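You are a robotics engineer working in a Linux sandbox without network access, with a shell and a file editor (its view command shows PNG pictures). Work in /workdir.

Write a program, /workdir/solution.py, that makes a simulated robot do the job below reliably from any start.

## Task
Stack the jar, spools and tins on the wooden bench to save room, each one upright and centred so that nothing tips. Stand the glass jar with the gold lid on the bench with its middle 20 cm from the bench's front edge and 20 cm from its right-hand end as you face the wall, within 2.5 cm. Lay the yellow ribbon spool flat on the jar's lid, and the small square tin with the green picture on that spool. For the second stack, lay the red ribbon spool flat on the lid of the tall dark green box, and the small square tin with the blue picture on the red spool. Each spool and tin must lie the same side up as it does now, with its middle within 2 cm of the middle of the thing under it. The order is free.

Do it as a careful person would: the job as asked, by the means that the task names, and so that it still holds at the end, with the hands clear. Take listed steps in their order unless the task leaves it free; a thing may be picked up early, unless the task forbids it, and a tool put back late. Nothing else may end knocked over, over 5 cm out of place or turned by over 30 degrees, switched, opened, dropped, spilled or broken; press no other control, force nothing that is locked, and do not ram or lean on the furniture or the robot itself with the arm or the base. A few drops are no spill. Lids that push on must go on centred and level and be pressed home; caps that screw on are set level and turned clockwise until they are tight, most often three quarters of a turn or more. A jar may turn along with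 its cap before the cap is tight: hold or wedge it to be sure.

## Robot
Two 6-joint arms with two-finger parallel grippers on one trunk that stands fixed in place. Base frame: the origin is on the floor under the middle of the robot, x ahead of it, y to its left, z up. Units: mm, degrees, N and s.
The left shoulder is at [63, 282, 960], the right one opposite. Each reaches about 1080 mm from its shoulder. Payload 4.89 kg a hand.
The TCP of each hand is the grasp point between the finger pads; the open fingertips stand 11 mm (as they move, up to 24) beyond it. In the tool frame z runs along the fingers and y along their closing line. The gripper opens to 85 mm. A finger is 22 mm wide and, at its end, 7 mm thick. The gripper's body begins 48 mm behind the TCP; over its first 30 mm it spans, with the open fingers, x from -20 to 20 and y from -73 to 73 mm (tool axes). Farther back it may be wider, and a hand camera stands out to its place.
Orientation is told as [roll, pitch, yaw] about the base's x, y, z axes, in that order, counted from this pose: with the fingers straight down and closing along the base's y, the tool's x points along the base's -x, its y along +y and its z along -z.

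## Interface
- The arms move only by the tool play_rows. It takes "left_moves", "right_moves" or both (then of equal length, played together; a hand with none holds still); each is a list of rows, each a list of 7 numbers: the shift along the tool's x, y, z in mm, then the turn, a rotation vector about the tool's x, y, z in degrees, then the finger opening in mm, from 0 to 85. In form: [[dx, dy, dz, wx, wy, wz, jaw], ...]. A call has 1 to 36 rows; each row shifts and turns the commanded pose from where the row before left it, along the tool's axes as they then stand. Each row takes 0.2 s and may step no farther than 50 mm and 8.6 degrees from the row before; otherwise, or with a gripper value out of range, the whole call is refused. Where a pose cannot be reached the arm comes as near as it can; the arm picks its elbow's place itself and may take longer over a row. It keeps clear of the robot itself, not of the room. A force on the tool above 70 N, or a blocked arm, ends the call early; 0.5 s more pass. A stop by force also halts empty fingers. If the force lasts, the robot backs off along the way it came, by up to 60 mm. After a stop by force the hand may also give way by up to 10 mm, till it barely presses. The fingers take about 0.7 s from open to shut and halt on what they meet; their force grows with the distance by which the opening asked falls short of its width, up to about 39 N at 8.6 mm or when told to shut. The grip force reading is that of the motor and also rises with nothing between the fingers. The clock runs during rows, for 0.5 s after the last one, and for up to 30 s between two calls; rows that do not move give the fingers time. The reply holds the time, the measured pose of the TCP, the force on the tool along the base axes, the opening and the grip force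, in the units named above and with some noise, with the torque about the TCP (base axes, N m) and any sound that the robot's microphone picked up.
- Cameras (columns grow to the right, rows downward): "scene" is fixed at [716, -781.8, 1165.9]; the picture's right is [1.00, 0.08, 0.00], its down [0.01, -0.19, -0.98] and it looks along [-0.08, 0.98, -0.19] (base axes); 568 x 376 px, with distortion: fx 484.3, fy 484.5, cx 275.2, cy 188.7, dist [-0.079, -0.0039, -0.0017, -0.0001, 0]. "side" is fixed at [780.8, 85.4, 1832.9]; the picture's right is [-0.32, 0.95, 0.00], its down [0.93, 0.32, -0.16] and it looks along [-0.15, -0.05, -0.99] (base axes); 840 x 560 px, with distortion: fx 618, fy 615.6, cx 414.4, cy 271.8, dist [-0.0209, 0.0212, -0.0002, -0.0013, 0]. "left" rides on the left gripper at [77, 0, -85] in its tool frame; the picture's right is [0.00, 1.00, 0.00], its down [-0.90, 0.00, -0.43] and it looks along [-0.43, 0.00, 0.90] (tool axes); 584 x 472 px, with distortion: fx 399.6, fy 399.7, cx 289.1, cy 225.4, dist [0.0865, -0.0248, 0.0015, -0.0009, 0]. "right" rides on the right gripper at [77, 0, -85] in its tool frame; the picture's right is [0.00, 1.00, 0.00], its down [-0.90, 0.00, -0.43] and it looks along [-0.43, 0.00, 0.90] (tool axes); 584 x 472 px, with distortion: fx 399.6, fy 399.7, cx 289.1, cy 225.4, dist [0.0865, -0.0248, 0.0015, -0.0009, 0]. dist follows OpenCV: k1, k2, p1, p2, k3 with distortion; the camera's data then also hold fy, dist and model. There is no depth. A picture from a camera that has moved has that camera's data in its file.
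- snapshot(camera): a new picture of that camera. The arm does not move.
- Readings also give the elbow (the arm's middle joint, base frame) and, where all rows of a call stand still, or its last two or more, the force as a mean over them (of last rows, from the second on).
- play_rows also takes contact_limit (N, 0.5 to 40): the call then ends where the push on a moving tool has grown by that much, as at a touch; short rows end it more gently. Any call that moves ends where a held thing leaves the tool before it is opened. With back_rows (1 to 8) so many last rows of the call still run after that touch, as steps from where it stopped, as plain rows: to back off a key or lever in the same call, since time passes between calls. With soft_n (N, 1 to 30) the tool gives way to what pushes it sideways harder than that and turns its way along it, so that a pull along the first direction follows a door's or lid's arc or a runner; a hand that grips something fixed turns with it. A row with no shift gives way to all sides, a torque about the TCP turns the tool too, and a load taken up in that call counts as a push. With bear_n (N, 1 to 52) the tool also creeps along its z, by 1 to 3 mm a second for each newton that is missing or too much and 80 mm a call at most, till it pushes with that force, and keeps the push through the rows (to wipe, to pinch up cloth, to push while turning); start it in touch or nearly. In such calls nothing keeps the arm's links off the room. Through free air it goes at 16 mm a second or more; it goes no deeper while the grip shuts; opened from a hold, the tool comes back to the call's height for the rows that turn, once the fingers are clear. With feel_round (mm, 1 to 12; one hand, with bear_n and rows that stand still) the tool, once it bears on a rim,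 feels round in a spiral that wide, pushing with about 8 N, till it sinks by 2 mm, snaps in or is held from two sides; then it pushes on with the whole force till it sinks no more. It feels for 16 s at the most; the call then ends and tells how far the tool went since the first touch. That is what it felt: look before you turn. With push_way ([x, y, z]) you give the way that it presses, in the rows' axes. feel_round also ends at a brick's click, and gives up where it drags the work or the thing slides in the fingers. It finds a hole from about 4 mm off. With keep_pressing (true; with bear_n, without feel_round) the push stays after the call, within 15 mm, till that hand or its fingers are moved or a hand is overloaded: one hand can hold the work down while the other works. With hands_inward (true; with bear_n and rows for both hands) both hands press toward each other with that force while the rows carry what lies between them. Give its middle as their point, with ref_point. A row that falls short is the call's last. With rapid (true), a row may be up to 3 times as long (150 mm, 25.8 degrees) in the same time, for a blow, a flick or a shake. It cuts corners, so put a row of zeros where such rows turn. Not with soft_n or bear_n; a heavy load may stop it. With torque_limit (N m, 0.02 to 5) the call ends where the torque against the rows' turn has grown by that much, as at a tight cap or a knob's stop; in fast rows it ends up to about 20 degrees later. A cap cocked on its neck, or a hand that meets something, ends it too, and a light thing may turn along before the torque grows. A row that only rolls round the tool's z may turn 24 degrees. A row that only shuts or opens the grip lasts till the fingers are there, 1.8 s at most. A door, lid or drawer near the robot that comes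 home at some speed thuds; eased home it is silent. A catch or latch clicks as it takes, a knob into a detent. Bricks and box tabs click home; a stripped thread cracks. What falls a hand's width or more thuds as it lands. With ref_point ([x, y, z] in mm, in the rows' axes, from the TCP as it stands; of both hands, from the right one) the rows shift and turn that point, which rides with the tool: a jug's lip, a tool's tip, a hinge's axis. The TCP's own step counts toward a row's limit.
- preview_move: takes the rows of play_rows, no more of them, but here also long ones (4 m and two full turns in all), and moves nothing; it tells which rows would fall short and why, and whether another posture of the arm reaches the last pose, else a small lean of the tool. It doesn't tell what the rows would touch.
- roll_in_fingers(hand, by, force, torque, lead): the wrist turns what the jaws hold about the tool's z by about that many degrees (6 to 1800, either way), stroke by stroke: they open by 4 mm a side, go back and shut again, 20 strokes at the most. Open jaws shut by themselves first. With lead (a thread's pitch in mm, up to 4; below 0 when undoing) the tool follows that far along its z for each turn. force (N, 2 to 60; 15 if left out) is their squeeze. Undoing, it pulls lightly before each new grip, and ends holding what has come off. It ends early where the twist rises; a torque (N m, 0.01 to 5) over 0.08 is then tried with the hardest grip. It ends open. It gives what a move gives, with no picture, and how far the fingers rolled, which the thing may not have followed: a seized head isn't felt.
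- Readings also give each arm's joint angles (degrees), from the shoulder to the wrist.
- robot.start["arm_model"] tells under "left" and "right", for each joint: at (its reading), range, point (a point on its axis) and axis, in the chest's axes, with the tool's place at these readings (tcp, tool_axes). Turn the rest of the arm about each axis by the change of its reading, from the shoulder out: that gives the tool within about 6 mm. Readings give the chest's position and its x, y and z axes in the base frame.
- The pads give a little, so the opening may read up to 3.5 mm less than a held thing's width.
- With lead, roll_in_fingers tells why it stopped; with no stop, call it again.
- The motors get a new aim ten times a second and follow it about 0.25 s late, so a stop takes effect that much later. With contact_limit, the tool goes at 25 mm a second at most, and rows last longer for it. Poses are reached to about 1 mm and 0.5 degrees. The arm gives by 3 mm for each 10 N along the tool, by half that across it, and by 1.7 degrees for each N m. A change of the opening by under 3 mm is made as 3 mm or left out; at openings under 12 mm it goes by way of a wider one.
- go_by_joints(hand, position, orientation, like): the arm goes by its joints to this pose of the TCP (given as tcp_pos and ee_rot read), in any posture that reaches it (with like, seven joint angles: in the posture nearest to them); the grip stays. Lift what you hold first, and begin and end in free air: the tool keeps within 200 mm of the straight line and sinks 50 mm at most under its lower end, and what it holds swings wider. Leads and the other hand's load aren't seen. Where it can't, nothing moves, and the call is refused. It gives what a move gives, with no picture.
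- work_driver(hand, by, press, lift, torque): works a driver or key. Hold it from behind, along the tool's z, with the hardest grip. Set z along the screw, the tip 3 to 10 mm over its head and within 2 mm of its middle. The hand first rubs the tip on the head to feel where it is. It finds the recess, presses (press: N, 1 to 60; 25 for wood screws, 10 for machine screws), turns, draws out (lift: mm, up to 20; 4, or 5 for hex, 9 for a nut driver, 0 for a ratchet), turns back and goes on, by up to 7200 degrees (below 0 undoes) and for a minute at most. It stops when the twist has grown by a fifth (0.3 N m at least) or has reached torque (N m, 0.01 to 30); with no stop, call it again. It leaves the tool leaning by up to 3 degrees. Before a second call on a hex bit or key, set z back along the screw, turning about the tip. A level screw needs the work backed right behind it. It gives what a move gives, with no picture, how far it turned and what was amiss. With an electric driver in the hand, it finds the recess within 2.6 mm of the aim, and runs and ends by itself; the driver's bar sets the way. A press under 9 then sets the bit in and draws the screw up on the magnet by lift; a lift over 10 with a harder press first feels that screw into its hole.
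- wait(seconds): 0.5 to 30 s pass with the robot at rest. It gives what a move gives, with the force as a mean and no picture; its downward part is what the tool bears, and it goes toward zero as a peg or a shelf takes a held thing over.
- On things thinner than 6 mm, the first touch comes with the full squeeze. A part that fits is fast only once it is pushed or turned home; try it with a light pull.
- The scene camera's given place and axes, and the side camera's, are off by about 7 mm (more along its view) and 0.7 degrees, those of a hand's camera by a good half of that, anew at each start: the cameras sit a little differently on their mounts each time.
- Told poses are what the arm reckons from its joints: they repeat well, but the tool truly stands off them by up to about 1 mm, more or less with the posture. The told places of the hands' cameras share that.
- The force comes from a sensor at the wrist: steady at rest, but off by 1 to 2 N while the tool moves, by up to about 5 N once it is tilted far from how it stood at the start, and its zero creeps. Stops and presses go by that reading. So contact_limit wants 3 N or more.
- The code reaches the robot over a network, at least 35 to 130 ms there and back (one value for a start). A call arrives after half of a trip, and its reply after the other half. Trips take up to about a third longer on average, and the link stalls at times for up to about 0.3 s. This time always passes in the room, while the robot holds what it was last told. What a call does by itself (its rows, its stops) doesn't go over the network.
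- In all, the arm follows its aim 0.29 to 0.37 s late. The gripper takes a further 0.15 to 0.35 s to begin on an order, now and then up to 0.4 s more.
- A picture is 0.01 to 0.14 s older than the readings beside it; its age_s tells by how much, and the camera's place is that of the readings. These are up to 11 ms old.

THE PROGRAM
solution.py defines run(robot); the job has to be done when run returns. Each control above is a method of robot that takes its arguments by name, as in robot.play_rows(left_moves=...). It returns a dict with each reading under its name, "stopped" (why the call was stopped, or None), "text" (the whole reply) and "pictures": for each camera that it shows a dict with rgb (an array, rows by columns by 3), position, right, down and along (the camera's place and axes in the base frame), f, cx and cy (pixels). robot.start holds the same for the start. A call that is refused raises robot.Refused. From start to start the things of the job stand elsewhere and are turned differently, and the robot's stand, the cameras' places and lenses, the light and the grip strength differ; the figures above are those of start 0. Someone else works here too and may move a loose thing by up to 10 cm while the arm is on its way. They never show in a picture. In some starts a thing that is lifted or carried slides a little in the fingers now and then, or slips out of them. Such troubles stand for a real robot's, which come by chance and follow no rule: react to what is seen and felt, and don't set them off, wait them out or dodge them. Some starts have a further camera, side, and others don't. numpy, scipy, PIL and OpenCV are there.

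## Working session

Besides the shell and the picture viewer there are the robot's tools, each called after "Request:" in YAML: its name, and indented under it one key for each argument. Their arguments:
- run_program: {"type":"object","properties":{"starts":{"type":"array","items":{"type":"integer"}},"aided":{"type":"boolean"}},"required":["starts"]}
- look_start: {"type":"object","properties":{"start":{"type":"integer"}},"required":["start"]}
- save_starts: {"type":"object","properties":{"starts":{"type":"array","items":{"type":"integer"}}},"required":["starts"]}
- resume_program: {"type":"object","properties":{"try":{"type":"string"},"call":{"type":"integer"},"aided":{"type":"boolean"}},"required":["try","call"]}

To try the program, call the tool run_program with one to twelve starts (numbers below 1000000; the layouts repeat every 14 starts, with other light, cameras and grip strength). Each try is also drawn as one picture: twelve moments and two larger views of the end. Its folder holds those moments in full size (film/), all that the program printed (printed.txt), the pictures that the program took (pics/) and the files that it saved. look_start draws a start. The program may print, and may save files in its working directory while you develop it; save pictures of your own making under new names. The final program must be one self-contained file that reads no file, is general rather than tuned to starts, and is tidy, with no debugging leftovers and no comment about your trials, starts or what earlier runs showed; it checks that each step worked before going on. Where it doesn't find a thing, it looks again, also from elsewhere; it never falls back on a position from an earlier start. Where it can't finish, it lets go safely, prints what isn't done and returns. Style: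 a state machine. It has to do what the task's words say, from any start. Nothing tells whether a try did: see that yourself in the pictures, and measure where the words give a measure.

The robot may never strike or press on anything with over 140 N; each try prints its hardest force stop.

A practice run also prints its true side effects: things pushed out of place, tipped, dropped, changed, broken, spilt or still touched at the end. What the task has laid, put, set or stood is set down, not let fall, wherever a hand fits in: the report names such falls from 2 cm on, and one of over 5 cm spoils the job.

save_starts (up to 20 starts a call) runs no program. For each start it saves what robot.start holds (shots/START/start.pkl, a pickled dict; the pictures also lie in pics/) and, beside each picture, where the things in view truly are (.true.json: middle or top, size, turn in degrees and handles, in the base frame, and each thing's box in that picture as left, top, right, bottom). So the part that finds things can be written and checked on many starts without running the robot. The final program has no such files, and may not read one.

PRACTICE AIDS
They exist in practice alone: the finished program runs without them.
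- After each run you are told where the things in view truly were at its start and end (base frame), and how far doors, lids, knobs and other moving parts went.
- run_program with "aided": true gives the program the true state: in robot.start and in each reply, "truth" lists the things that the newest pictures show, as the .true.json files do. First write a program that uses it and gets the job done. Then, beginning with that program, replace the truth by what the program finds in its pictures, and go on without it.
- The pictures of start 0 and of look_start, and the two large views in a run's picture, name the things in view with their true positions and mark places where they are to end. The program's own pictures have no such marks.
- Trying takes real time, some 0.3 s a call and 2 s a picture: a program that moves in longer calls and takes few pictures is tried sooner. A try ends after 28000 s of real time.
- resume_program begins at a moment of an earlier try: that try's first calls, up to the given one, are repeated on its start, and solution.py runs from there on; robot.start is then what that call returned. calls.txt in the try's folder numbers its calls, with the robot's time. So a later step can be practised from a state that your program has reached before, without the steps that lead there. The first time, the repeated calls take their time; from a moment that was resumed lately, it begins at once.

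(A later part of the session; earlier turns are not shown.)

```bash
cd /workdir; cat parts/a_head.py parts/b_hand.py parts/h_job.py
```

```text
"""Stack the jar, two ribbon spools and two tins on the bench.

The hand cameras find the bench's corner and the things. A state machine then
moves one thing at a time: it plans a grasp that is within reach and clear of the
neighbours, looks again before it grips and before it sets down, sets down by
touch, and measures the result.

Lengths are in mm, angles in degrees, forces in N, places in the base frame.
"""
from collections import Counter
from copy import copy
from dataclasses import dataclass, field, replace
from enum import Enum, auto
from functools import lru_cache
from itertools import islice, product

import cv2
import numpy as np
from numpy.lib.stride_tricks import sliding_window_view
from scipy import ndimage, optimize
from scipy.spatial.transform import Rotation

UP = np.array([0.0, 0.0, 1.0])
HANDS = ("left", "right")


# ---------------------------------------------------------------- the things

@dataclass(frozen=True)
class Kind:
    """What a thing is: its shape, and the half sizes of its footprint."""
    name: str
    shape: str
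    half: tuple
    height: float

    @property
    def is_round(self):
        return self.shape in ("jar", "spool")


JAR = Kind("jar", "jar", (32.0, 32.0), 91.0)
BOX = Kind("dark green box", "box", (39.0, 34.0), 109.0)
YELLOW_SPOOL = Kind("yellow spool", "spool", (36.0, 36.0), 28.0)
RED_SPOOL = Kind("red spool", "spool", (36.0, 36.0), 28.0)
BLUE_SPOOL = Kind("blue spool", "spool", (36.0, 36.0), 28.0)
GREEN_TIN = Kind("green tin", "tin", (26.0, 25.0), 18.3)
BLUE_TIN = Kind("blue tin", "tin", (25.0, 23.0), 16.0)
KINDS = (JAR, BOX, YELLOW_SPOOL, RED_SPOOL, BLUE_SPOOL, GREEN_TIN, BLUE_TIN)

# What each thing is to lie on; the jar is to stand on the bench.
SUPPORT = {JAR: None, YELLOW_SPOOL: JAR, GREEN_TIN: YELLOW_SPOOL, RED_SPOOL: BOX, BLUE_TIN: RED_SPOOL}
ORDER = tuple(SUPPORT)
JAR_INSET = 200.0


@dataclass
class Thing:
    """Where a thing is: the middle of its top face and its turn about z."""
    kind: Kind
    top: np.ndarray
    yaw: float = 0.0

    @property
    def xy(self):
        return self.top[:2]

    @property
    def foot(self):
        return self.top - self.kind.height * UP

    def shift_from(self, other):
        """About how far the rim lies from where it does in another placing of the thing."""
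        period = 90 if self.kind.shape == "tin" else 180
        turn = 0 if self.kind.is_round else np.radians(abs(wrap(self.yaw - other.yaw, period)))
        return norm(self.xy - other.xy) + turn * self.kind.half[0]

    def outline(self):
        """Points round the rim of the top."""
        ring = circle_edge(1.0, GREY, 32).points
        if not self.kind.is_round:
            ring = ring / np.abs(ring).max(axis=1, keepdims=True)
        return (ring * [*self.kind.half, 0]) @ turn_z(self.yaw).T + self.top

    def corners_above(self, z):
        """Points that span the part of the thing above height z."""
        rim = self.outline()
        return np.vstack([rim, rim - min(self.top[2] - z, self.kind.height) * UP])

    def distance(self, points):
        """Distance of points from the upright prism that the thing fills."""
        flat = (points[:, :2] - self.xy) @ turn_z(self.yaw)[:2, :2]
        if self.kind.is_round:
            beside = np.hypot(*flat.T) - self.kind.half[0]
        else:
            over = np.abs(flat) - self.kind.half
            beside = np.hypot(*np.maximum(over, 0).T) + np.minimum(over.max(axis=1), 0)
        return prism_distance(beside, points[:, 2] - self.top[2])


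def block(top, half, height):
    """Something that is merely in the way."""
    return Thing(Kind("obstacle", "box", tuple(half), height), np.array(top, float))


def prism_distance(beside, above):
    outside = np.hypot(np.maximum(beside, 0), np.maximum(above, 0))
    return outside + np.minimum(np.maximum(beside, above), 0)


def turn_z(angle):
    c, s = np.cos(np.radians(angle)), np.sin(np.radians(angle))
    return np.array([[c, -s, 0], [s, c, 0], [0, 0, 1]])


def turn_by(rotation_vector):
    return Rotation.from_rotvec(rotation_vector, degrees=True).as_matrix()


def box_corners(spans):
    return np.array(list(product(*spans)), float)


def wrap(angle, period=360.0):
    return (angle + period / 2) % period - period / 2


def norm(vector):
    return float(np.linalg.norm(vector))


# ------------------------------------------------------- the hands and arms

OPEN = 85.0
CAMERA = np.array([77.0, 0.0, -85.0])
POINTING_DOWN = np.diag([-1.0, 1.0, -1.0])


@dataclass(frozen=True)
class Pose:
    """A TCP pose whose closing line is level.

    yaw is the heading from the camera to the fingers; a positive tilt swings the
    fingers toward that heading.
    """
    at: np.ndarray
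    yaw: float
    tilt: float

    @property
    def axes(self):
        c, s = np.cos(np.radians(self.tilt)), np.sin(np.radians(self.tilt))
        lean = np.array([[c, 0, -s], [0, 1, 0], [s, 0, c]])
        return turn_z(self.yaw) @ lean @ POINTING_DOWN

    def shifted(self, shift):
        return replace(self, at=self.at + shift)

    def backed_off(self, distance):
        return self.shifted(-distance * self.axes[:, 2])

    def at_height(self, z):
        return replace(self, at=np.array([*self.at[:2], z]))

    def toward(self, other, share):
        return Pose(self.at + share * (other.at - self.at),
                    self.yaw + share * (other.yaw - self.yaw),
                    self.tilt + share * (other.tilt - self.tilt))

    def place(self, tool_points):
        return tool_points @ self.axes.T + self.at


def tip_length(opening):
    """How far the fingertips stand beyond the TCP; they swing on 57 mm links."""
    return 57.15 * np.sqrt(1 - (opening / 114.3 - 0.0924) ** 2) - 32.4


def finger_boxes(opening):
    """The fingers and their links, as (x, y, z) spans in the tool frame."""
    inner, tip = opening / 2, tip_length(opening)
    boxes = []
    for side in (-1, 1):
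        boxes += [((-11, 11), (side * inner, side * (inner + 8)), (tip - 37, tip)),
                  ((-11, 11), (side * (inner + 8), side * (inner + 14)), (tip - 42, tip - 7)),
                  ((-19, 19), (side * inner, side * (inner + 17)), (-60, tip - 39)),
                  ((-14, 14), (side * (inner + 17), side * (inner + 33)), (-60, tip - 45)),
                  ((-14, 14), (side * 42, side * max(70, inner + 32)), (-95, -60))]
    return boxes


@lru_cache(maxsize=None)
def hand_points(opening):
    """Points all over the hand's surface, in the tool frame."""
    palm = ((-20, 20), (-42, 42), (-100, -49))
    camera = ((62, 100), (-15, 15), (-116, -82))
    stalk = ((38, 62), (-7, 7), (-126, -102))
    rear_block = ((-57, -33), (-22, 22), (-120, -82))
    points = []
    for box in [*finger_boxes(opening), palm, camera, stalk, rear_block]:
        spans = [np.linspace(a, b, int(abs(b - a) / 10) + 2) for a, b in box]
        grid = np.stack(np.meshgrid(*spans, indexing="ij"), axis=-1)
        shell = np.ones(grid.shape[:3], bool)
        shell[1:-1, 1:-1, 1:-1] = False
        points.append(grid[shell])
    round_about = np.linspace(0, 2 * np.pi, 24, endpoint=False)
    for z in range(-100, -241, -20):
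        points.append(np.c_[39 * np.cos(round_about), 39 * np.sin(round_about), np.full(24, z)])
    return np.vstack(points)


class ArmModel:
    """Reach and bulk of one arm with its elbow up, from the robot's arm model."""
    LINK_RADIUS = 55.0

    def __init__(self, hand, start):
        model = start["arm_model"][hand]
        point = np.array(model["point"], float)
        normal = np.array(model["axis"][1], float)
        in_plane = point - np.outer((point - point[0]) @ normal, normal)
        self.shoulder = point[0] + start["chest position"]
        self.upper = norm(in_plane[3] - in_plane[1])
        self.fore = norm(in_plane[4] - in_plane[3])
        self.side = float((point[6] - point[0]) @ normal)
        roll_axis = np.array(model["axis"][6], float)
        self.wrist = norm(np.cross(point[5] - point[6], roll_axis))
        self.tool = abs(float((model["tcp"] - point[5]) @ roll_axis))

    def heading(self, place):
        """The direction in which the arm points when its wrist is over a place."""
        x, y = place[:2] - self.shoulder[:2]
        return np.degrees(np.arctan2(y, x) - np.arcsin(np.clip(self.side / np.hypot(x, y), -1, 1)))

    def links(self, pose):
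        """Points along the wrist and forearm, or None if the pose is out of easy reach."""
        axes = pose.axes
        wrist = pose.at - self.tool * axes[:, 2]
        heading = self.heading(wrist)
        normal = turn_z(heading)[:, 1]
        outward = np.cross(axes[:, 2], normal)
        if norm(outward) < 0.6:
            return None
        outward /= norm(outward)
        roll = np.degrees(np.arctan2(axes[:, 1] @ -outward, -axes[:, 0] @ outward))
        if abs(roll) > 165 or abs(roll - (pose.yaw - heading)) > 90:
            return None
        knee = wrist - self.wrist * outward
        end = knee - self.side * normal
        span = norm(end - self.shoulder)
        if not 300 < span < self.upper + self.fore - 12:
            return None
        along = (end - self.shoulder) / span
        foot = (span ** 2 + self.upper ** 2 - self.fore ** 2) / (2 * span)
        elbow = (self.shoulder + foot * along
                 + np.sqrt(self.upper ** 2 - foot ** 2) * np.cross(along, normal))
        return np.vstack([np.linspace(wrist, knee, 3), np.linspace(knee, end, 4),
                          np.linspace(end, elbow, 9)])

    def reaches(self, *poses):
        return all(self.links(pose) is not None for pose in poses)


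# ------------------------------------------------------------------- the job

def poses_of(left, right):
    """A pose for each hand, from (x, y, z, yaw)."""
    return {hand: Pose(np.array(numbers[:3], float), numbers[3], 0.0)
            for hand, numbers in zip(HANDS, (left, right))}


REST = poses_of((480, 480, 1150, 0), (480, -480, 1150, 0))
SURVEY = (poses_of((640, 420, 1200, 0), (660, -100, 1190, 10)),
          poses_of((740, 330, 1190, -60), (740, -260, 1200, -80)),
          poses_of((660, 130, 1190, -10), (780, -340, 1200, -125)))
WIDER_SURVEY = (poses_of((720, 520, 1190, 50), (720, -560, 1180, -80)),
                poses_of((720, 230, 1190, 60), (640, -520, 1200, -20)),
                poses_of((760, 440, 1180, -10), (740, -110, 1180, 60)))

CLOSE_ENOUGH = 8.0      # a thing farther off than this is set down anew
TOLERANCE = 17.0        # what is accepted once it has been set down three times
MOST_TRIES = 20


class State(Enum):
    SURVEY = auto()
    CHOOSE = auto()
    SEARCH = auto()
    APPROACH = auto()
    GRASP = auto()
    CARRY = auto()
    ALIGN = auto()
    SET_DOWN = auto()
    RELEASE = auto()
    CHECK_GRIP = auto()
    INSPECT = auto()
    FINISH = auto()
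    DONE = auto()


@dataclass
class Hold:
    """A thing in the fingers: its foot and its points in the tool frame, and where it was taken from."""
    gap: float
    foot: np.ndarray
    points: np.ndarray
    source: Thing
    hitches: int = 0


class Job:
    """The state machine: each state is the method of its name, and returns the next state."""

    def __init__(self, robot):
        self.robot = robot
        self.arms = Arms(robot)
        self.scene = Scene()
        self.mounts = dict.fromkeys(HANDS)
        self.move = None
        self.hold = None
        self.missing = []           # things to be looked for
        self.dropped = set()        # things that slipped, and have not been set down since
        self.given_up = {}          # the reason for each thing that is left undone
        self.tries = Counter()
        self.set_downs = Counter()
        self.inspected = False

    def run(self):
        state = State.SURVEY
        while state is not State.DONE:
            try:
                state = getattr(self, state.name.lower())()
            except self.robot.Refused as refusal:
                print(f"A call was refused: {refusal}")
                state = State.DONE if state is State.FINISH else State.FINISH
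        for kind in ORDER:
            if not self.is_in_place(kind, TOLERANCE):
                print(f"Not done: the {kind.name} is not in its place"
                      f" ({self.given_up.get(kind, 'an earlier step is not done')}).")

    # Looking

    def corrected(self, hand, view):
        return view.corrected(np.zeros(6) if self.mounts[hand] is None else self.mounts[hand])

    def look(self, hand):
        return self.corrected(hand, self.arms.view(hand))

    def sighting(self, view, kind, z_doubt=0.3):
        """Looks for a known thing at its known height."""
        known = self.scene.things[kind]
        others = [thing for thing in self.scene.things.values()
                  if not (self.hold and thing.kind == self.move.kind)]
        return sight(view, kind, known.top[2], others, known.top, z_doubt)

    def measure(self, view, kind, z_doubt=0.3):
        """Notes where a view shows a thing. Gives how far it is from where it was taken to be, or None."""
        found = self.sighting(view, kind, z_doubt)
        if found is None:
            return None
        shift = found.thing.shift_from(self.scene.things[kind])
        self.scene.things[kind] = found.thing
        return shift

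    def measure_others(self, view, *left_out):
        """Notes the places of all uncovered things that a view shows well."""
        for kind in list(self.scene.things):
            if kind not in left_out and not self.scene.lying_on(kind):
                found = self.sighting(view, kind)
                if found and found.is_sure and found.steepness > 0.75:
                    self.scene.things[kind] = found.thing

    def find_anywhere(self, views, kind):
        """Looks for a thing on the bench and on top of the other things."""
        others = [thing for thing in self.scene.things.values() if thing.kind != kind]
        sightings = []
        for view in views:
            sightings.append(sight(view, kind, self.scene.level + kind.height, others))
            for below in others if kind in self.missing else ():
                found = sight(view, kind, below.top[2] + kind.height, others)
                if found and below.distance(found.thing.foot[None])[0] < 5:
                    sightings.append(found)
        best = max(filter(None, sightings), key=lambda found: found.quality * found.steepness, default=None)
        if best:
            self.scene.things[kind] = best.thing
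        return best is not None

    def miss(self, kind):
        if kind not in self.missing:
            self.missing.append(kind)
        return State.CHOOSE

    # Moving an empty hand

    def rest(self, hand):
        return self.arms.is_at(hand, REST[hand]) or self.glide(hand, REST[hand])

    def glide(self, hand, goal):
        """Goes over all things to a pose; if something is met on the way, rises and tries once more."""
        for _ in range(2):
            start = self.arms.pose(hand)
< truncated lines 401-416 >
..., self.arms.pose(hand).backed_off(max(FAR_LOOK - behind, 0)))
        return State.CHOOSE

    def abandon_grasp(self):
        self.scene.failed_grasps.append(self.move.grasp)
        return self.back_out()

    # Choosing what to do

    def is_in_place(self, kind, tolerance=None):
        things = self.scene.things
        if kind not in things or kind in self.dropped or not self.has_support(kind):
            return False
        tolerance = tolerance or (CLOSE_ENOUGH if self.set_downs[kind] < 3 else TOLERANCE)
        off = things[kind].foot - self.scene.goal(kind)
        return norm(off[:2]) < tolerance and abs(off[2]) < 7

    def has_support(self, kind):
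        """Whether what the thing is to lie on is ready for it."""
        support = SUPPORT[kind]
        if support is None:
            return self.scene.corner is not None
        return support in self.scene.things if support == BOX else self.is_in_place(support, TOLERANCE)

    def in_the_way(self, kind):
        """A thing that has to go before this one can be taken to its place, or None."""
        scene, support = self.scene, SUPPORT[kind]
        if support is None:
            there = [other for other in ORDER if other in scene.things
                     and scene.things[other].distance(scene.goal(kind)[None])[0] < kind.half[0] + 15]
        else:
            there = scene.lying_on(support)
        blockers = [other for other in scene.lying_on(kind) + there if other != kind]
        while blockers and scene.lying_on(blockers[0]):
            blockers = scene.lying_on(blockers[0])
        return blockers[0] if blockers else None

    def planned_moves(self, due):
        """Moves that bring the job on, the most direct first; None where a way fails."""
        scene, models = self.scene, self.arms.models
        free = [kind for kind in due if self.in_the_way(kind) is None]
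        for plan_scene, play in ((scene, 16), (replace(scene, clutter=[]), 9)):
            moves = []
            for kind in free:
                move = plan_move(plan_scene, models, kind, scene.goal(kind), play)
                if move:
                    moves.append(replace(move, onto=SUPPORT[kind]))
                    if move.cost < 30:
                        break
            yield min(moves, key=lambda move: move.cost, default=None)
        for kind in due:
            if kind in free:
                yield plan_parking(scene, models, kind, scene.goal(kind))
            else:
                yield plan_parking(scene, models, self.in_the_way(kind))

    # The states

    def survey(self):
        """Finds the cameras' mounts, the bench and the things."""
        scene, raw = self.scene, {hand: [] for hand in HANDS}
        for round_of_poses in (SURVEY, WIDER_SURVEY):
            for poses in round_of_poses:
                self.arms.go_both(poses)
                for hand in HANDS:
                    raw[hand].append(self.arms.view(hand))
            self.mounts = {hand: find_mount(raw[hand]) for hand in HANDS}
            views = {hand: [self.corrected(hand, view) for view in raw[hand]] for hand in HANDS}
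            scene.level = find_level(views["left"] + views["right"])
            if scene.level is None:
                continue
            scene.corner, scene.bench_yaw = find_corner(views["right"][1:]) or (None, 0.0)
            found = [self.find_anywhere(views["left"] + views["right"], kind) for kind in KINDS]
            if scene.corner is not None and all(found):
                break
        self.arms.go_both(REST)
        if scene.corner is None:
            self.given_up = dict.fromkeys(ORDER, "the bench's corner was not found")
            return State.DONE
        scene.clutter = find_clutter(scene, views["left"] + views["right"])
        self.missing = [kind for kind in (BOX, *ORDER) if kind not in scene.things]
        return State.CHOOSE

    def choose(self):
        """Picks the next move, or finds that none is left."""
        if self.missing:
            return State.SEARCH
        due = [kind for kind in ORDER if kind in self.scene.things and kind not in self.given_up
               and self.has_support(kind) and not self.is_in_place(kind)]
        if not due:
            return State.FINISH if self.inspected else State.INSPECT
        self.move = next(filter(None, self.planned_moves(due)), None)
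        if self.move is None:
            self.given_up.update(dict.fromkeys(due, "no hand can get at it"))
            return State.CHOOSE
        self.tries[self.move.kind] += 1
        if self.tries[self.move.kind] > MOST_TRIES:
            for kind in [self.move.kind] if self.move.kind in due else due:
                self.given_up[kind] = "too many tries failed"
            return State.CHOOSE
        return State.APPROACH

    def search(self):
        """Looks for a thing round its last place from several sides, then all over the bench."""
        kind, scene = self.missing[0], self.scene
        last = scene.things.pop(kind, None)
        looks = []
        if last:
            place = np.array([*last.xy, scene.level])
            looks += islice(look_poses(scene, self.arms.models, place, 270), 3)
        looks += [(hand, poses[hand]) for hand in HANDS for poses in SURVEY + WIDER_SURVEY]
        for hand, pose in looks:
            if self.travel(hand, pose):
                view = self.look(hand)
                self.measure_others(view)
                if self.find_anywhere([view], kind):
                    break
        else:
            self.given_up[kind] = "it was not found"
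        self.missing.remove(kind)
        return State.CHOOSE

    def approach(self):
        """Goes over the thing and makes sure that it and its neighbours lie as planned."""
        move = self.move
        if not self.travel(move.hand, move.grasp.backed_off(FAR_LOOK), move.opening):
            self.scene.failed_grasps.append(move.grasp)
            return State.CHOOSE
        view = self.look(move.hand)
        self.measure_others(view, move.kind)
        shift = self.measure(view, move.kind, z_doubt=1)
        if shift is None:
            self.scene.failed_grasps.append(move.grasp)
            return self.miss(move.kind)
        self.move = move.refitted(self.scene.things[move.kind])
        if shift > 6 or grasp_clearance(self.scene, self.arms.models[move.hand], self.move) < 1.5:
            return State.CHOOSE
        return State.GRASP

    def grasp(self):
        """Looks from close by, feels its way down round the thing, looks once more and grips."""
        arms, scene, hand, kind = self.arms, self.scene, self.move.hand, self.move.kind
        if not arms.go(hand, self.move.above_thing(scene.things[kind])):
            return self.abandon_grasp()
        shift = self.measure(self.look(hand), kind, z_doubt=3 if kind.is_round else 0.5)
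        if shift is None:
            return self.abandon_grasp()
        if shift > 7:
            return self.back_out()
        thing = scene.things[kind]
        if kind.is_round and abs(thing.foot[2] - scene.level) < 6:
            scene.correct_level(thing)
        move = self.move = self.move.refitted(thing)
        arms.go(hand, move.above_thing(thing))
        if arms.feel_toward(hand, move.grasp, 5, 6):
            if norm(arms.place(hand) - move.grasp.at) > 4:
                return self.abandon_grasp()
            arms.go(hand, arms.pose(hand).shifted(2 * UP))
        found = self.sighting(self.look(hand), kind)
        if found and norm(found.thing.xy - thing.xy) > 9:
            return self.back_out()
        arms.set_jaw(hand, 0)
        if not -5 < arms.gap(hand) - grip_width(thing, move.grasp.yaw) < 7:
            arms.set_jaw(hand, move.opening)
            return self.abandon_grasp()
        centred = [1, 0, 1] * ((thing.foot - arms.place(hand)) @ arms.axes(hand))
        points = (thing.corners_above(thing.foot[2]) - thing.foot) @ arms.axes(hand) + centred
        self.hold = Hold(arms.gap(hand), centred, points, thing)
        self.inspected = False
        return State.CARRY

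    def is_holding(self):
        return abs(self.arms.gap(self.move.hand) - self.hold.gap) < 3

    def release_pose(self):
        """The planned release, placed for the way in which the thing really sits in the fingers."""
        release = self.move.release
        return release.shifted(self.move.foot - release.place(self.hold.foot))

    def carry(self):
        """Lifts the thing and takes it low over the bench to its place."""
        move, release = self.move, self.release_pose()
        goal = support_look(release, move.foot) if move.onto else release.shifted(HOVER * UP)
        points = np.vstack([hand_points(round(self.hold.gap)), self.hold.points])
        legs = plan_carry(self.scene, self.arms.models[move.hand], self.arms.pose(move.hand),
                          goal, points, move.kind)
        step = 12.0 if move.kind == JAR else 22.0
        if not (legs and self.arms.follow(move.hand, legs, step) and self.is_holding()):
            return State.CHECK_GRIP
        return State.ALIGN if move.onto else State.SET_DOWN

    def align(self):
        """Looks past the held thing at what it is to lie on."""
        move, arms = self.move, self.arms
        for height in (2 * HOVER, FAR_LOOK):
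            pose = support_look(self.release_pose(), move.foot, height)
            if not ((arms.is_at(move.hand, pose) or arms.go(move.hand, pose)) and self.is_holding()):
                return State.CHECK_GRIP
            held = pose.place(self.hold.points)
            view = self.look(move.hand).behind([np.vstack([held, held - 10 * UP])])
            shift = self.measure(view, move.onto, z_doubt=1.5)
            if shift is not None:
                break
        else:
            self.miss(move.onto)
            return self.take_back()
        self.move = replace(move, foot=self.scene.things[move.onto].top)
        if shift < 15:
            return State.SET_DOWN
        options = release_options(self.scene, arms.models[move.hand], move.kind, self.move.foot,
                                  self.hold.gap, move.opening, move.release.tilt)
        if not options or not self.has_support(move.kind):
            return self.take_back()
        self.move.release = min(options, key=lambda option: option[0])[1]
        return State.CARRY

    def take_back(self):
        """Turns the move round, so that the thing goes back to where it was."""
        self.move = replace(self.move, foot=self.hold.source.foot, release=self.move.grasp, onto=None)
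        return State.CARRY

    def set_down(self):
        """Lowers the thing till it is felt to land; it may have slid down in the fingers."""
        arms, hand, release = self.arms, self.move.hand, self.release_pose()
        legs = [[release.at_height(arms.place(hand)[2])], [release.shifted(HOVER * UP)]]
        if not (arms.follow(hand, legs, 20.0) and self.is_holding()):
            return State.CHECK_GRIP
        return State.RELEASE if self.lower(release.shifted(-9 * UP), release.at[2]) else State.CHECK_GRIP

    def lower(self, lowest, expected_z):
        """Feels down to a pose. A touch higher than expected counts once it is felt twice."""
        hand, touched_at = self.move.hand, np.inf
        while self.arms.feel_toward(hand, lowest, 1.5, 4) and self.is_holding():
            z = self.arms.place(hand)[2]
            if z < expected_z + 3 or touched_at - z < 1.5:
                return True
            touched_at = z
        return False

    def release(self):
        """Lets go, draws back and measures where the thing lies."""
        move, arms, source = self.move, self.arms, self.hold.source
        arms.set_jaw(move.hand, move.opening)
        self.hold = None
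        self.dropped.discard(move.kind)
        self.set_downs[move.kind] += 1
        yaw = source.yaw + move.release.yaw - move.grasp.yaw
        self.scene.things[move.kind] = Thing(move.kind, move.foot + move.kind.height * UP, yaw)
        arms.go(move.hand, arms.pose(move.hand).backed_off(FAR_LOOK))
        if self.measure(self.look(move.hand), move.kind, z_doubt=2) is None:
            return self.miss(move.kind)
        return State.CHOOSE

    def check_grip(self):
        """After a hitch with a thing in hand: searches for it, sets it down where it is, or goes on."""
        move, arms, scene, hold = self.move, self.arms, self.scene, self.hold
        arms.set_jaw(move.hand, 0)
        pose = arms.pose(move.hand)
        below = np.array([*pose.place(hold.foot)[:2], scene.level])
        if arms.gap(move.hand) < 12:
            self.hold = None
            self.dropped.add(move.kind)
            scene.things[move.kind] = Thing(move.kind, below + move.kind.height * UP)
            arms.go(move.hand, pose.at_height(max(pose.at[2] + 30, scene.level + 140)))
            return self.miss(move.kind)
        hold.gap, hold.hitches = arms.gap(move.hand), hold.hitches + 1
        room = min(thing.distance(below[None])[0] for thing in scene.obstacles(move.kind))
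        if min(room - 65, scene.inset(below) - 45) > 0 and hold.hitches < 4:
            self.move = replace(move, foot=below, release=pose, onto=None)
            release = self.release_pose()
            if self.lower(release.shifted(-9 * UP), release.at[2]):
                return State.RELEASE
            return State.CHECK_GRIP
        if hold.hitches > 4:
            self.given_up[move.kind] = "it could not be carried"
            return State.FINISH
        arms.go(move.hand, pose.shifted(HOVER * UP))
        return State.CARRY if hold.hitches < 3 else self.take_back()

    def inspect(self):
        """Measures the top of each stack once more."""
        scene, self.inspected = self.scene, True
        for kind in (BLUE_TIN, GREEN_TIN):
            if not self.is_in_place(kind):
                continue
            for hand, pose in islice(look_poses(scene, self.arms.models, scene.things[kind].top, 130), 3):
                if self.travel(hand, pose):
                    view = self.look(hand)
                    if self.measure(view, kind, z_doubt=2) is not None:
                        self.measure(view, SUPPORT[kind])
                        break
            else:
                self.miss(kind)
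        return State.CHOOSE

    def finish(self):
        """Lowers and lets go of anything still held, and takes the hands clear."""
        if self.hold:
            hand, pose = self.move.hand, self.arms.pose(self.move.hand)
            height = pose.place(self.hold.foot)[2] - self.scene.level
            self.lower(pose.shifted(-(height + 9) * UP), pose.at[2] - height)
            self.arms.set_jaw(hand, self.move.opening)
            self.scene.things.pop(self.move.kind)
            self.hold = None
            self.arms.go(hand, self.arms.pose(hand).backed_off(FAR_LOOK))
        if self.scene.corner is not None:
            for hand in HANDS:
                self.rest(hand)
        return State.DONE


def run(robot):
    Job(robot).run()
```

```bash
cd /workdir; sed -n 128,165p parts/h_job.py; cat parts/f_plan.py parts/g_motion.py
```

```text
        return State.CHOOSE

    # Moving an empty hand

    def rest(self, hand):
        return self.arms.is_at(hand, REST[hand]) or self.glide(hand, REST[hand])

    def glide(self, hand, goal):
        """Goes over all things to a pose; if something is met on the way, rises and tries once more."""
        for _ in range(2):
            start = self.arms.pose(hand)
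            legs = plan_route(self.scene, self.arms.models[hand], start, goal, self.arms.jaw[hand])
            if legs and self.arms.follow(hand, legs):
                return True
            self.arms.go(hand, self.arms.pose(hand).shifted(50 * UP))
        return False

    def travel(self, hand, goal, opening=OPEN):
        """Takes a hand to a pose, with the other one out of the way."""
        self.arms.jaw[hand] = opening
        return self.rest(HANDS[hand == "left"]) and self.glide(hand, goal)

    def back_out(self):
        """Draws the open fingers back from the thing that they were to take."""
        hand = self.move.hand
        behind = (self.move.grasp.at - self.arms.place(hand)) @ self.move.grasp.axes[:, 2]
        self.arms.go(hand, self.arms.pose(hand).backed_off(max(FAR_LOOK - behind, 0)))
        return State.CHOOSE

    def abandon_grasp(self):
        self.scene.failed_grasps.append(self.move.grasp)
        return self.back_out()

    # Choosing what to do

    def is_in_place(self, kind, tolerance=None):
        things = self.scene.things
        if kind not in things or kind in self.dropped or not self.has_support(kind):
# ------------------------------------------------------------------ planning

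TILTS = (0, 8, 15, 22, 30, 38, -8, -15, -22, -30, -38)
FINGER_ROOM = 1.8       # between the fingertips and the surface under the thing
LEAST_CLEARANCE = 2.5
EASY_CLEARANCE = 18.0
FAR_LOOK = 110.0        # how far the hand stands back from a thing to look at it
HOVER = 24.0            # height of a carried thing over whatever is under it


@dataclass
class Scene:
    """What is known about the bench and the things on it."""
    level: float = None
    corner: np.ndarray = None      # front right corner of the bench
    bench_yaw: float = 0.0
    things: dict = field(default_factory=dict)
    clutter: list = field(default_factory=list)
    failed_grasps: list = field(default_factory=list)

    def correct_level(self, measured):
        """Corrects the height of the bench, and of what stands on it, by a thing measured from close by."""
        change = 0.7 * (measured.foot[2] - self.level)
        for thing in self.obstacles(measured.kind):
            if abs(thing.foot[2] - self.level) < 6:
                thing.top[2] = self.level + change + thing.kind.height
        self.level += change

    def bench_point(self, from_front, from_right):
        offset = turn_z(self.bench_yaw)[:2, :2] @ [from_front, from_right]
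        return np.array([*(self.corner + offset), self.level])

    def inset(self, places):
        """How far places lie inside the bench's front edge and right-hand end."""
        return ((places[..., :2] - self.corner) @ turn_z(self.bench_yaw)[:2, :2]).min(axis=-1)

    def goal(self, kind):
        """Where the middle of a thing's underside belongs."""
        if SUPPORT[kind] is None:
            return self.bench_point(JAR_INSET, JAR_INSET)
        return self.things[SUPPORT[kind]].top

    def obstacles(self, *left_out):
        return [thing for thing in [*self.things.values(), *self.clutter] if thing.kind not in left_out]

    def beside(self, kind):
        """The obstacles that stand higher than a thing's underside."""
        return [thing for thing in self.obstacles(kind) if thing.top[2] > self.things[kind].foot[2] + 5]

    def lying_on(self, kind):
        """The things that lie on this one."""
        below = self.things[kind]
        return [thing.kind for thing in self.things.values()
                if abs(thing.foot[2] - below.top[2]) < 7 and below.distance(thing.foot[None])[0] < 10]

    def with_thing_at(self, kind, foot, yaw):
        return replace(self, things={**self.things, kind: Thing(kind, foot + kind.height * UP, yaw)})


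@dataclass
class Move:
    """One planned pick and place: the thing's underside is to end at foot, on the bench or onto a thing."""
    kind: Kind
    hand: str
    opening: float
    grasp: Pose
    release: Pose
    foot: np.ndarray
    cost: float
    onto: Kind = None

    def refitted(self, thing):
        """The move with its grasp fitted to a new measurement of the thing."""
        yaw = self.grasp.yaw
        if not thing.kind.is_round:
            yaw += wrap(thing.yaw - yaw, 90)
        return replace(self, grasp=grip_pose(self.kind, thing.foot, grip_width(thing, yaw), yaw, self.grasp.tilt))

    def above_thing(self, thing):
        """The pose on the way in at which the fingertips are still clear above the thing."""
        lowest = self.grasp.place(hand_points(self.opening))[:, 2].min()
        return self.grasp.backed_off((thing.top[2] + 12 - lowest) / np.cos(np.radians(self.grasp.tilt)))


def grip_width(thing, yaw):
    """The thing's width along the closing line of a hand with this heading."""
    if thing.kind.is_round:
        return 2 * thing.kind.half[0]
    return 2 * float(np.abs(turn_z(yaw - thing.yaw)[:2, 1]) @ thing.kind.half)


def grip_pose(kind, foot, width, yaw, tilt):
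    """The pose that holds a thing by its middle when its underside is at foot."""
    pose = Pose(np.array(foot, float), yaw, tilt)
    if kind == JAR:
        return pose.shifted(56 * UP)
    tip_height = FINGER_ROOM + 11 * abs(np.sin(np.radians(tilt)))
    crossing = (tip_height + kind.height) / 2
    beyond = (crossing - tip_height) / np.cos(np.radians(tilt))
    return pose.shifted(crossing * UP).backed_off(tip_length(width) - beyond)


def aimed(pose, place, off_line):
    """The pose shifted along its heading till the camera sees a place at this angle to the fingers."""
    camera, ahead = pose.place(CAMERA), turn_z(pose.yaw)[:, 0]
    reach = (camera[2] - place[2]) * np.tan(np.radians(pose.tilt + off_line))
    return pose.shifted(((place - camera) @ ahead - reach) * ahead)


def support_look(release, foot, height=2 * HOVER):
    """The pose from which the camera sees the support past the held thing."""
    return aimed(release.shifted(height * UP), foot, 9)


def clearance(arm, pose, points, obstacles):
    """Least distance of the arm, and of points that ride on its tool, from the obstacles."""
    links = arm.links(pose)
    if links is None:
        return -np.inf
    least = EASY_CLEARANCE
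    for part, radius in ((links, arm.LINK_RADIUS), (pose.place(points), 0.0)):
        low, high = part.min(axis=0) - radius - least, part.max(axis=0) + radius + least
        for thing in obstacles:
            (x, y, z), size = thing.top, 1.5 * max(thing.kind.half)
            if z > low[2] and low[0] - size < x < high[0] + size and low[1] - size < y < high[1] + size:
                near = part[part[:, 2] < z + radius + EASY_CLEARANCE]
                least = min(least, thing.distance(near).min() - radius)
    return least


def grasp_clearance(scene, arm, move):
    return clearance(arm, move.grasp, hand_points(move.opening), scene.beside(move.kind))


def pose_cost(arm, pose, others, points, obstacles):
    """How awkward it is to work at a pose, coming and going by the others."""
    if not arm.reaches(pose, *others):
        return np.inf
    room = EASY_CLEARANCE
    for passed in [pose] + [pose.toward(other, share) for other in others for share in (0.25, 0.55, 1.0)]:
        room = min(room, clearance(arm, passed, points, obstacles))
        if room < LEAST_CLEARANCE:
            return np.inf
    return (EASY_CLEARANCE - room) ** 2 / 4 + abs(pose.yaw - arm.heading(pose.at)) / 15


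def release_options(scene, arm, kind, foot, width, opening, tilt):
    """(cost, pose) of each heading with which a thing can be set down at foot."""
    obstacles = [thing for thing in scene.obstacles(kind)
                 if thing.top[2] > foot[2] + 5 or thing.distance(foot[None])[0] > 60]
    options = []
    for turn in range(-160, 161, 20):
        pose = grip_pose(kind, foot, width, arm.heading(foot) + turn, tilt)
        others = [pose.backed_off(FAR_LOOK), pose.shifted(3 * HOVER * UP)]
        if foot[2] > scene.level + 10:
            others.append(support_look(pose, foot))
        cost = pose_cost(arm, pose, others, hand_points(opening), obstacles)
        if np.isfinite(cost):
            options.append((cost, pose))
    return options


def grasp_headings(arm, thing):
    """(extra cost, heading) of the ways to close on a thing; a tin's clasp is best left alone."""
    ahead = arm.heading(thing.top)
    if thing.kind.is_round:
        return [(0, ahead + turn) for turn in range(-165, 166, 15)]
    ways = [(0, 0), (0, 180), (30, 90), (30, 270)]
    return [(cost, ahead + wrap(thing.yaw + turn - ahead)) for cost, turn in ways]


def plan_move(scene, arms, kind, foot, play=16):
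    """The least awkward way to take a thing and set it down at foot, or None.

    play is how much wider than the thing the fingers open.
    """
    thing = scene.things[kind]
    obstacles = scene.beside(kind)
    best = None
    for (hand, arm), tilt in product(arms.items(), TILTS):
        tilt_cost = (tilt / 10) ** 2 + abs(tilt) / 10
        releases = {}
        for extra, yaw in grasp_headings(arm, thing):
            if best and tilt_cost + extra >= best.cost:
                continue
            width = grip_width(thing, yaw)
            opening = min(OPEN, round(width + play))
            grasp = grip_pose(kind, thing.foot, width, yaw, tilt)
            extra += 45 * sum(norm(failed.at - grasp.at) < 25 and abs(wrap(failed.yaw - yaw)) < 25
                              for failed in scene.failed_grasps)
            others = [grasp.backed_off(FAR_LOOK), grasp.shifted((BOX.height + HOVER) * UP)]
            cost = tilt_cost + extra + pose_cost(arm, grasp, others, hand_points(opening), obstacles)
            if not np.isfinite(cost) or (best and cost >= best.cost):
                continue
            if opening not in releases:
                releases[opening] = release_options(scene, arm, kind, foot, width, opening, tilt)
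            for release_cost, release in releases[opening]:
                total = cost + release_cost + abs(release.yaw - yaw) / 40
                if best is None or total < best.cost:
                    best = Move(kind, hand, opening, grasp, release, foot, total)
    return best


def free_places(scene, kind):
    """Roomy places on the bench for a thing, the nearest first."""
    places = np.array([scene.bench_point(from_front, from_right)
                       for from_front in (110, 170, 230) for from_right in range(100, 1101, 50)])
    room = np.min([thing.distance(places) for thing in scene.obstacles(kind)], axis=0)
    room = np.minimum(room, np.linalg.norm(places - scene.goal(JAR), axis=1) - 60)
    return sorted(places[room > 85], key=lambda place: norm(place - scene.things[kind].foot))


def plan_parking(scene, arms, kind, onward=None):
    """A move to a free place, from which the thing can later be taken onward. Or None."""
    for place in free_places(scene, kind)[:12]:
        if onward is None or plan_move(scene.with_thing_at(kind, place, 0.0), arms, kind, onward):
            move = plan_move(scene, arms, kind, place)
            if move:
                return move
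    return None


def look_poses(scene, arms, place, height):
    """(hand, pose) for looking at a place from this height above it, from several sides."""
    hands = sorted(arms, key=lambda hand: norm(arms[hand].shoulder - place))
    for turn, hand in product((0, 70, -70, 140, -140), hands):
        for tilt in (0, 15, 30):
            pose = aimed(Pose(place + height * UP, arms[hand].heading(place) + turn, tilt), place, 20)
            if clearance(arms[hand], pose, hand_points(OPEN), scene.obstacles()) >= EASY_CLEARANCE:
                yield hand, pose
                break


class Relief:
    """The height of all that stands on the bench, widened by a margin."""
    CELL = 3.0

    def __init__(self, scene, left_out, margin):
        self.low = scene.corner - 750
        self.heights = np.full((600, 900), scene.level, np.float32)
        for thing in sorted(scene.obstacles(*left_out), key=lambda thing: thing.top[2]):
            outline = self.cells(thing.outline())[:, ::-1]
            cv2.fillConvexPoly(self.heights, cv2.convexHull(outline), float(thing.top[2]))
        size = 2 * round(margin / self.CELL) + 1
        self.heights = cv2.dilate(self.heights, cv2.getStructuringElement(cv2.MORPH_ELLIPSE, (size, size)))

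    def cells(self, points):
        cells = np.round((points[:, :2] - self.low) / self.CELL)
        return np.clip(cells, 0, np.array(self.heights.shape) - 1).astype(np.int32)

    def least_height(self, pose, points):
        """The TCP's height at which points that ride on the tool just touch."""
        placed = pose.place(points)
        return pose.at[2] + (self.heights[tuple(self.cells(placed).T)] - placed[:, 2]).max()


def track(start, goal, detour=(0.5, 0.0)):
    """Close poses from start to goal, bent aside at a share of the way."""
    share, aside = detour
    way = goal.at - start.at
    bend = aside * np.cross(UP, way) / max(norm(way[:2]), 1.0)
    count = int(max((norm(way[:2]) + abs(aside)) / 12, abs(goal.yaw - start.yaw) / 7)) + 3
    return [start.toward(goal, part).shifted(np.interp(part, [0, share, 1], [0, 1, 0]) * bend)
            for part in np.linspace(0, 1, count)]


def lifted(poses, heights):
    """The poses at these heights or above, so that they climb no steeper than 45 degrees."""
    steps = [0] + [norm(b.at[:2] - a.at[:2]) for a, b in zip(poses, poses[1:])]
    along = np.cumsum(steps)
    heights = (np.array(heights) - np.abs(along[:, None] - along)).max(axis=1)
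    return [pose.at_height(z) for pose, z in zip(poses, heights)]


def plan_route(scene, arm, start, goal, opening):
    """Legs up, across and down that take an empty hand well over all things. Or None."""
    relief = Relief(scene, (), 24)
    points = hand_points(opening)
    for detour in [(0.5, 0.0), (0.5, 100.0), (0.5, -100.0)]:
        poses = track(start, goal, detour)
        heights = [max(pose.at[2], relief.least_height(pose, points) + HOVER) for pose in poses]
        poses = lifted(poses, heights)
        if arm.reaches(*poses[1:]):
            return [poses[:1], poses, [goal]]
    return None


def plan_carry(scene, arm, start, goal, points, kind):
    """Legs that keep a held thing low and over the bench, rather round things than over them. Or None."""
    relief = Relief(scene, (kind,), 14)
    obstacles = scene.obstacles(kind)
    floor = start.at[2] - start.place(points)[:, 2].min() + scene.level + HOVER
    routes = []
    for detour in [(0.5, 0.0), *product((0.15, 0.35, 0.6, 0.85), (-150, -100, -50, 50, 100, 150))]:
        poses = track(start, goal, detour)
        heights = [relief.least_height(pose, points) + HOVER for pose in poses]
        heights[0], heights[-1] = max(floor, start.at[2]), max(heights[-1], goal.at[2])
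        poses = lifted(poses, heights)
        places = np.array([pose.at for pose in poses])
        risk = 40 + places[:, 2] - floor + 4 * np.maximum(70 - scene.inset(places), 0)
        routes.append((np.linalg.norm(np.diff(places, axis=0), axis=1) @ (risk[1:] + risk[:-1]), poses))
    for _, poses in sorted(routes, key=lambda route: route[0]):
        if all(clearance(arm, pose, points, obstacles) > LEAST_CLEARANCE for pose in poses[1:]):
            return [poses[:1], poses, [goal]]
    return None


# -------------------------------------------------------------------- motion

ROWS_PER_CALL = 36


class Arms:
    """Moves the arms, keeps their latest readings and takes their pictures."""

    def __init__(self, robot):
        self.robot = robot
        self.reading = robot.start
        self.models = {hand: ArmModel(hand, robot.start) for hand in HANDS}
        self.jaw = dict.fromkeys(HANDS, OPEN)
        self.yaw = dict.fromkeys(HANDS, 0.0)

    def place(self, hand):
        return np.array(self.reading[f"{hand}_tcp_pos"], float)

    def axes(self, hand):
        turn = Rotation.from_euler("xyz", self.reading[f"{hand}_ee_rot"], degrees=True)
        return turn.as_matrix() @ POINTING_DOWN

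    def gap(self, hand):
        return self.reading[f"{hand}_finger_gap"]

    def pose(self, hand):
        axes = self.axes(hand)
        yaw = np.degrees(np.arctan2(-axes[0, 1], axes[1, 1]))
        tilt = np.degrees(np.arctan2(-axes[2, 0], -axes[2, 2]))
        return Pose(self.place(hand), self.yaw[hand] + wrap(yaw - self.yaw[hand]), tilt)

    def view(self, hand):
        picture = self.robot.snapshot(camera=hand)["pictures"][hand]
        return View(picture, self.place(hand), self.axes(hand), self.gap(hand))

    def rows(self, hand, poses):
        """The rows that lead from the measured pose through these poses."""
        at, axes = self.place(hand), self.axes(hand)
        rows = []
        for pose in poses:
            turn = Rotation.from_matrix(axes.T @ pose.axes).as_rotvec(degrees=True)
            rows.append([float(value) for value in (*(pose.at - at) @ axes, *turn, self.jaw[hand])])
            at, axes = pose.at, pose.axes
        return rows

    def play(self, paths, **options):
        """Plays each hand's poses, one a row. Tells whether the last was reached."""
        count = max(len(poses) for poses in paths.values())
        paths = {hand: poses + poses[-1:] * (count - len(poses)) for hand, poses in paths.items()}
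        for first in range(0, count, ROWS_PER_CALL):
            part = {hand: poses[first:first + ROWS_PER_CALL] for hand, poses in paths.items()}
            moves = {f"{hand}_moves": self.rows(hand, poses) for hand, poses in part.items()}
            self.reading = self.robot.play_rows(**moves, **options)
            for hand, poses in part.items():
                self.yaw[hand] = min(poses, key=lambda pose: norm(pose.at - self.place(hand))
                                     + 100 * norm(pose.axes - self.axes(hand))).yaw
            if self.reading["stopped"] or not all(self.is_at(hand, poses[-1]) for hand, poses in part.items()):
                return False
        return True

    def is_at(self, hand, pose):
        return norm(pose.at - self.place(hand)) < 5 and norm(pose.axes - self.axes(hand)) < 0.04

    def eased(self, hand, legs, step):
        """Poses along the legs, at most step apart, that slow down toward the end of each leg."""
        poses, start = [], self.pose(hand)
        for leg in legs:
            numbers = np.array([[*pose.at, pose.yaw, pose.tilt] for pose in [start, *leg]])
            changes = np.diff(numbers, axis=0)
            lengths = np.maximum(np.linalg.norm(changes[:, :3], axis=1) / step,
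                                 np.linalg.norm(changes[:, 3:], axis=1) / min(step / 2.5, 6.5))
            along = np.r_[0, np.cumsum(lengths + 1e-6)]
            if along[-1] > 0.05 or leg is legs[-1]:
                shares = np.linspace(0, 1, int(1.5 * along[-1]) + 2)[1:]
                for stage in along[-1] * shares ** 2 * (3 - 2 * shares):
                    *at, yaw, tilt = (np.interp(stage, along, column) for column in numbers.T)
                    poses.append(Pose(np.array(at), yaw, tilt))
                start = leg[-1]
        return poses

    def follow(self, hand, legs, step=42.0):
        return self.play({hand: self.eased(hand, legs, step)})

    def go(self, hand, goal, step=25.0):
        return self.follow(hand, [[goal]], step)

    def go_both(self, goals):
        return self.play({hand: self.eased(hand, [[goal]], 42.0) for hand, goal in goals.items()})

    def feel_toward(self, hand, goal, step, force):
        """Goes straight to a pose unless something stops it. Tells whether something did."""
        start = self.pose(hand)
        count = int(max(norm(goal.at - start.at) / step, abs(goal.yaw - start.yaw) / 3)) + 1
        poses = [start.toward(goal, (row + 1) / count) for row in range(count)]
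        self.play({hand: poses}, contact_limit=force)
        return bool(self.reading["stopped"])

    def set_jaw(self, hand, opening):
        self.jaw[hand] = float(opening)
        self.reading = self.robot.play_rows(**{f"{hand}_moves": [[0.0] * 6 + [self.jaw[hand]]]})
```

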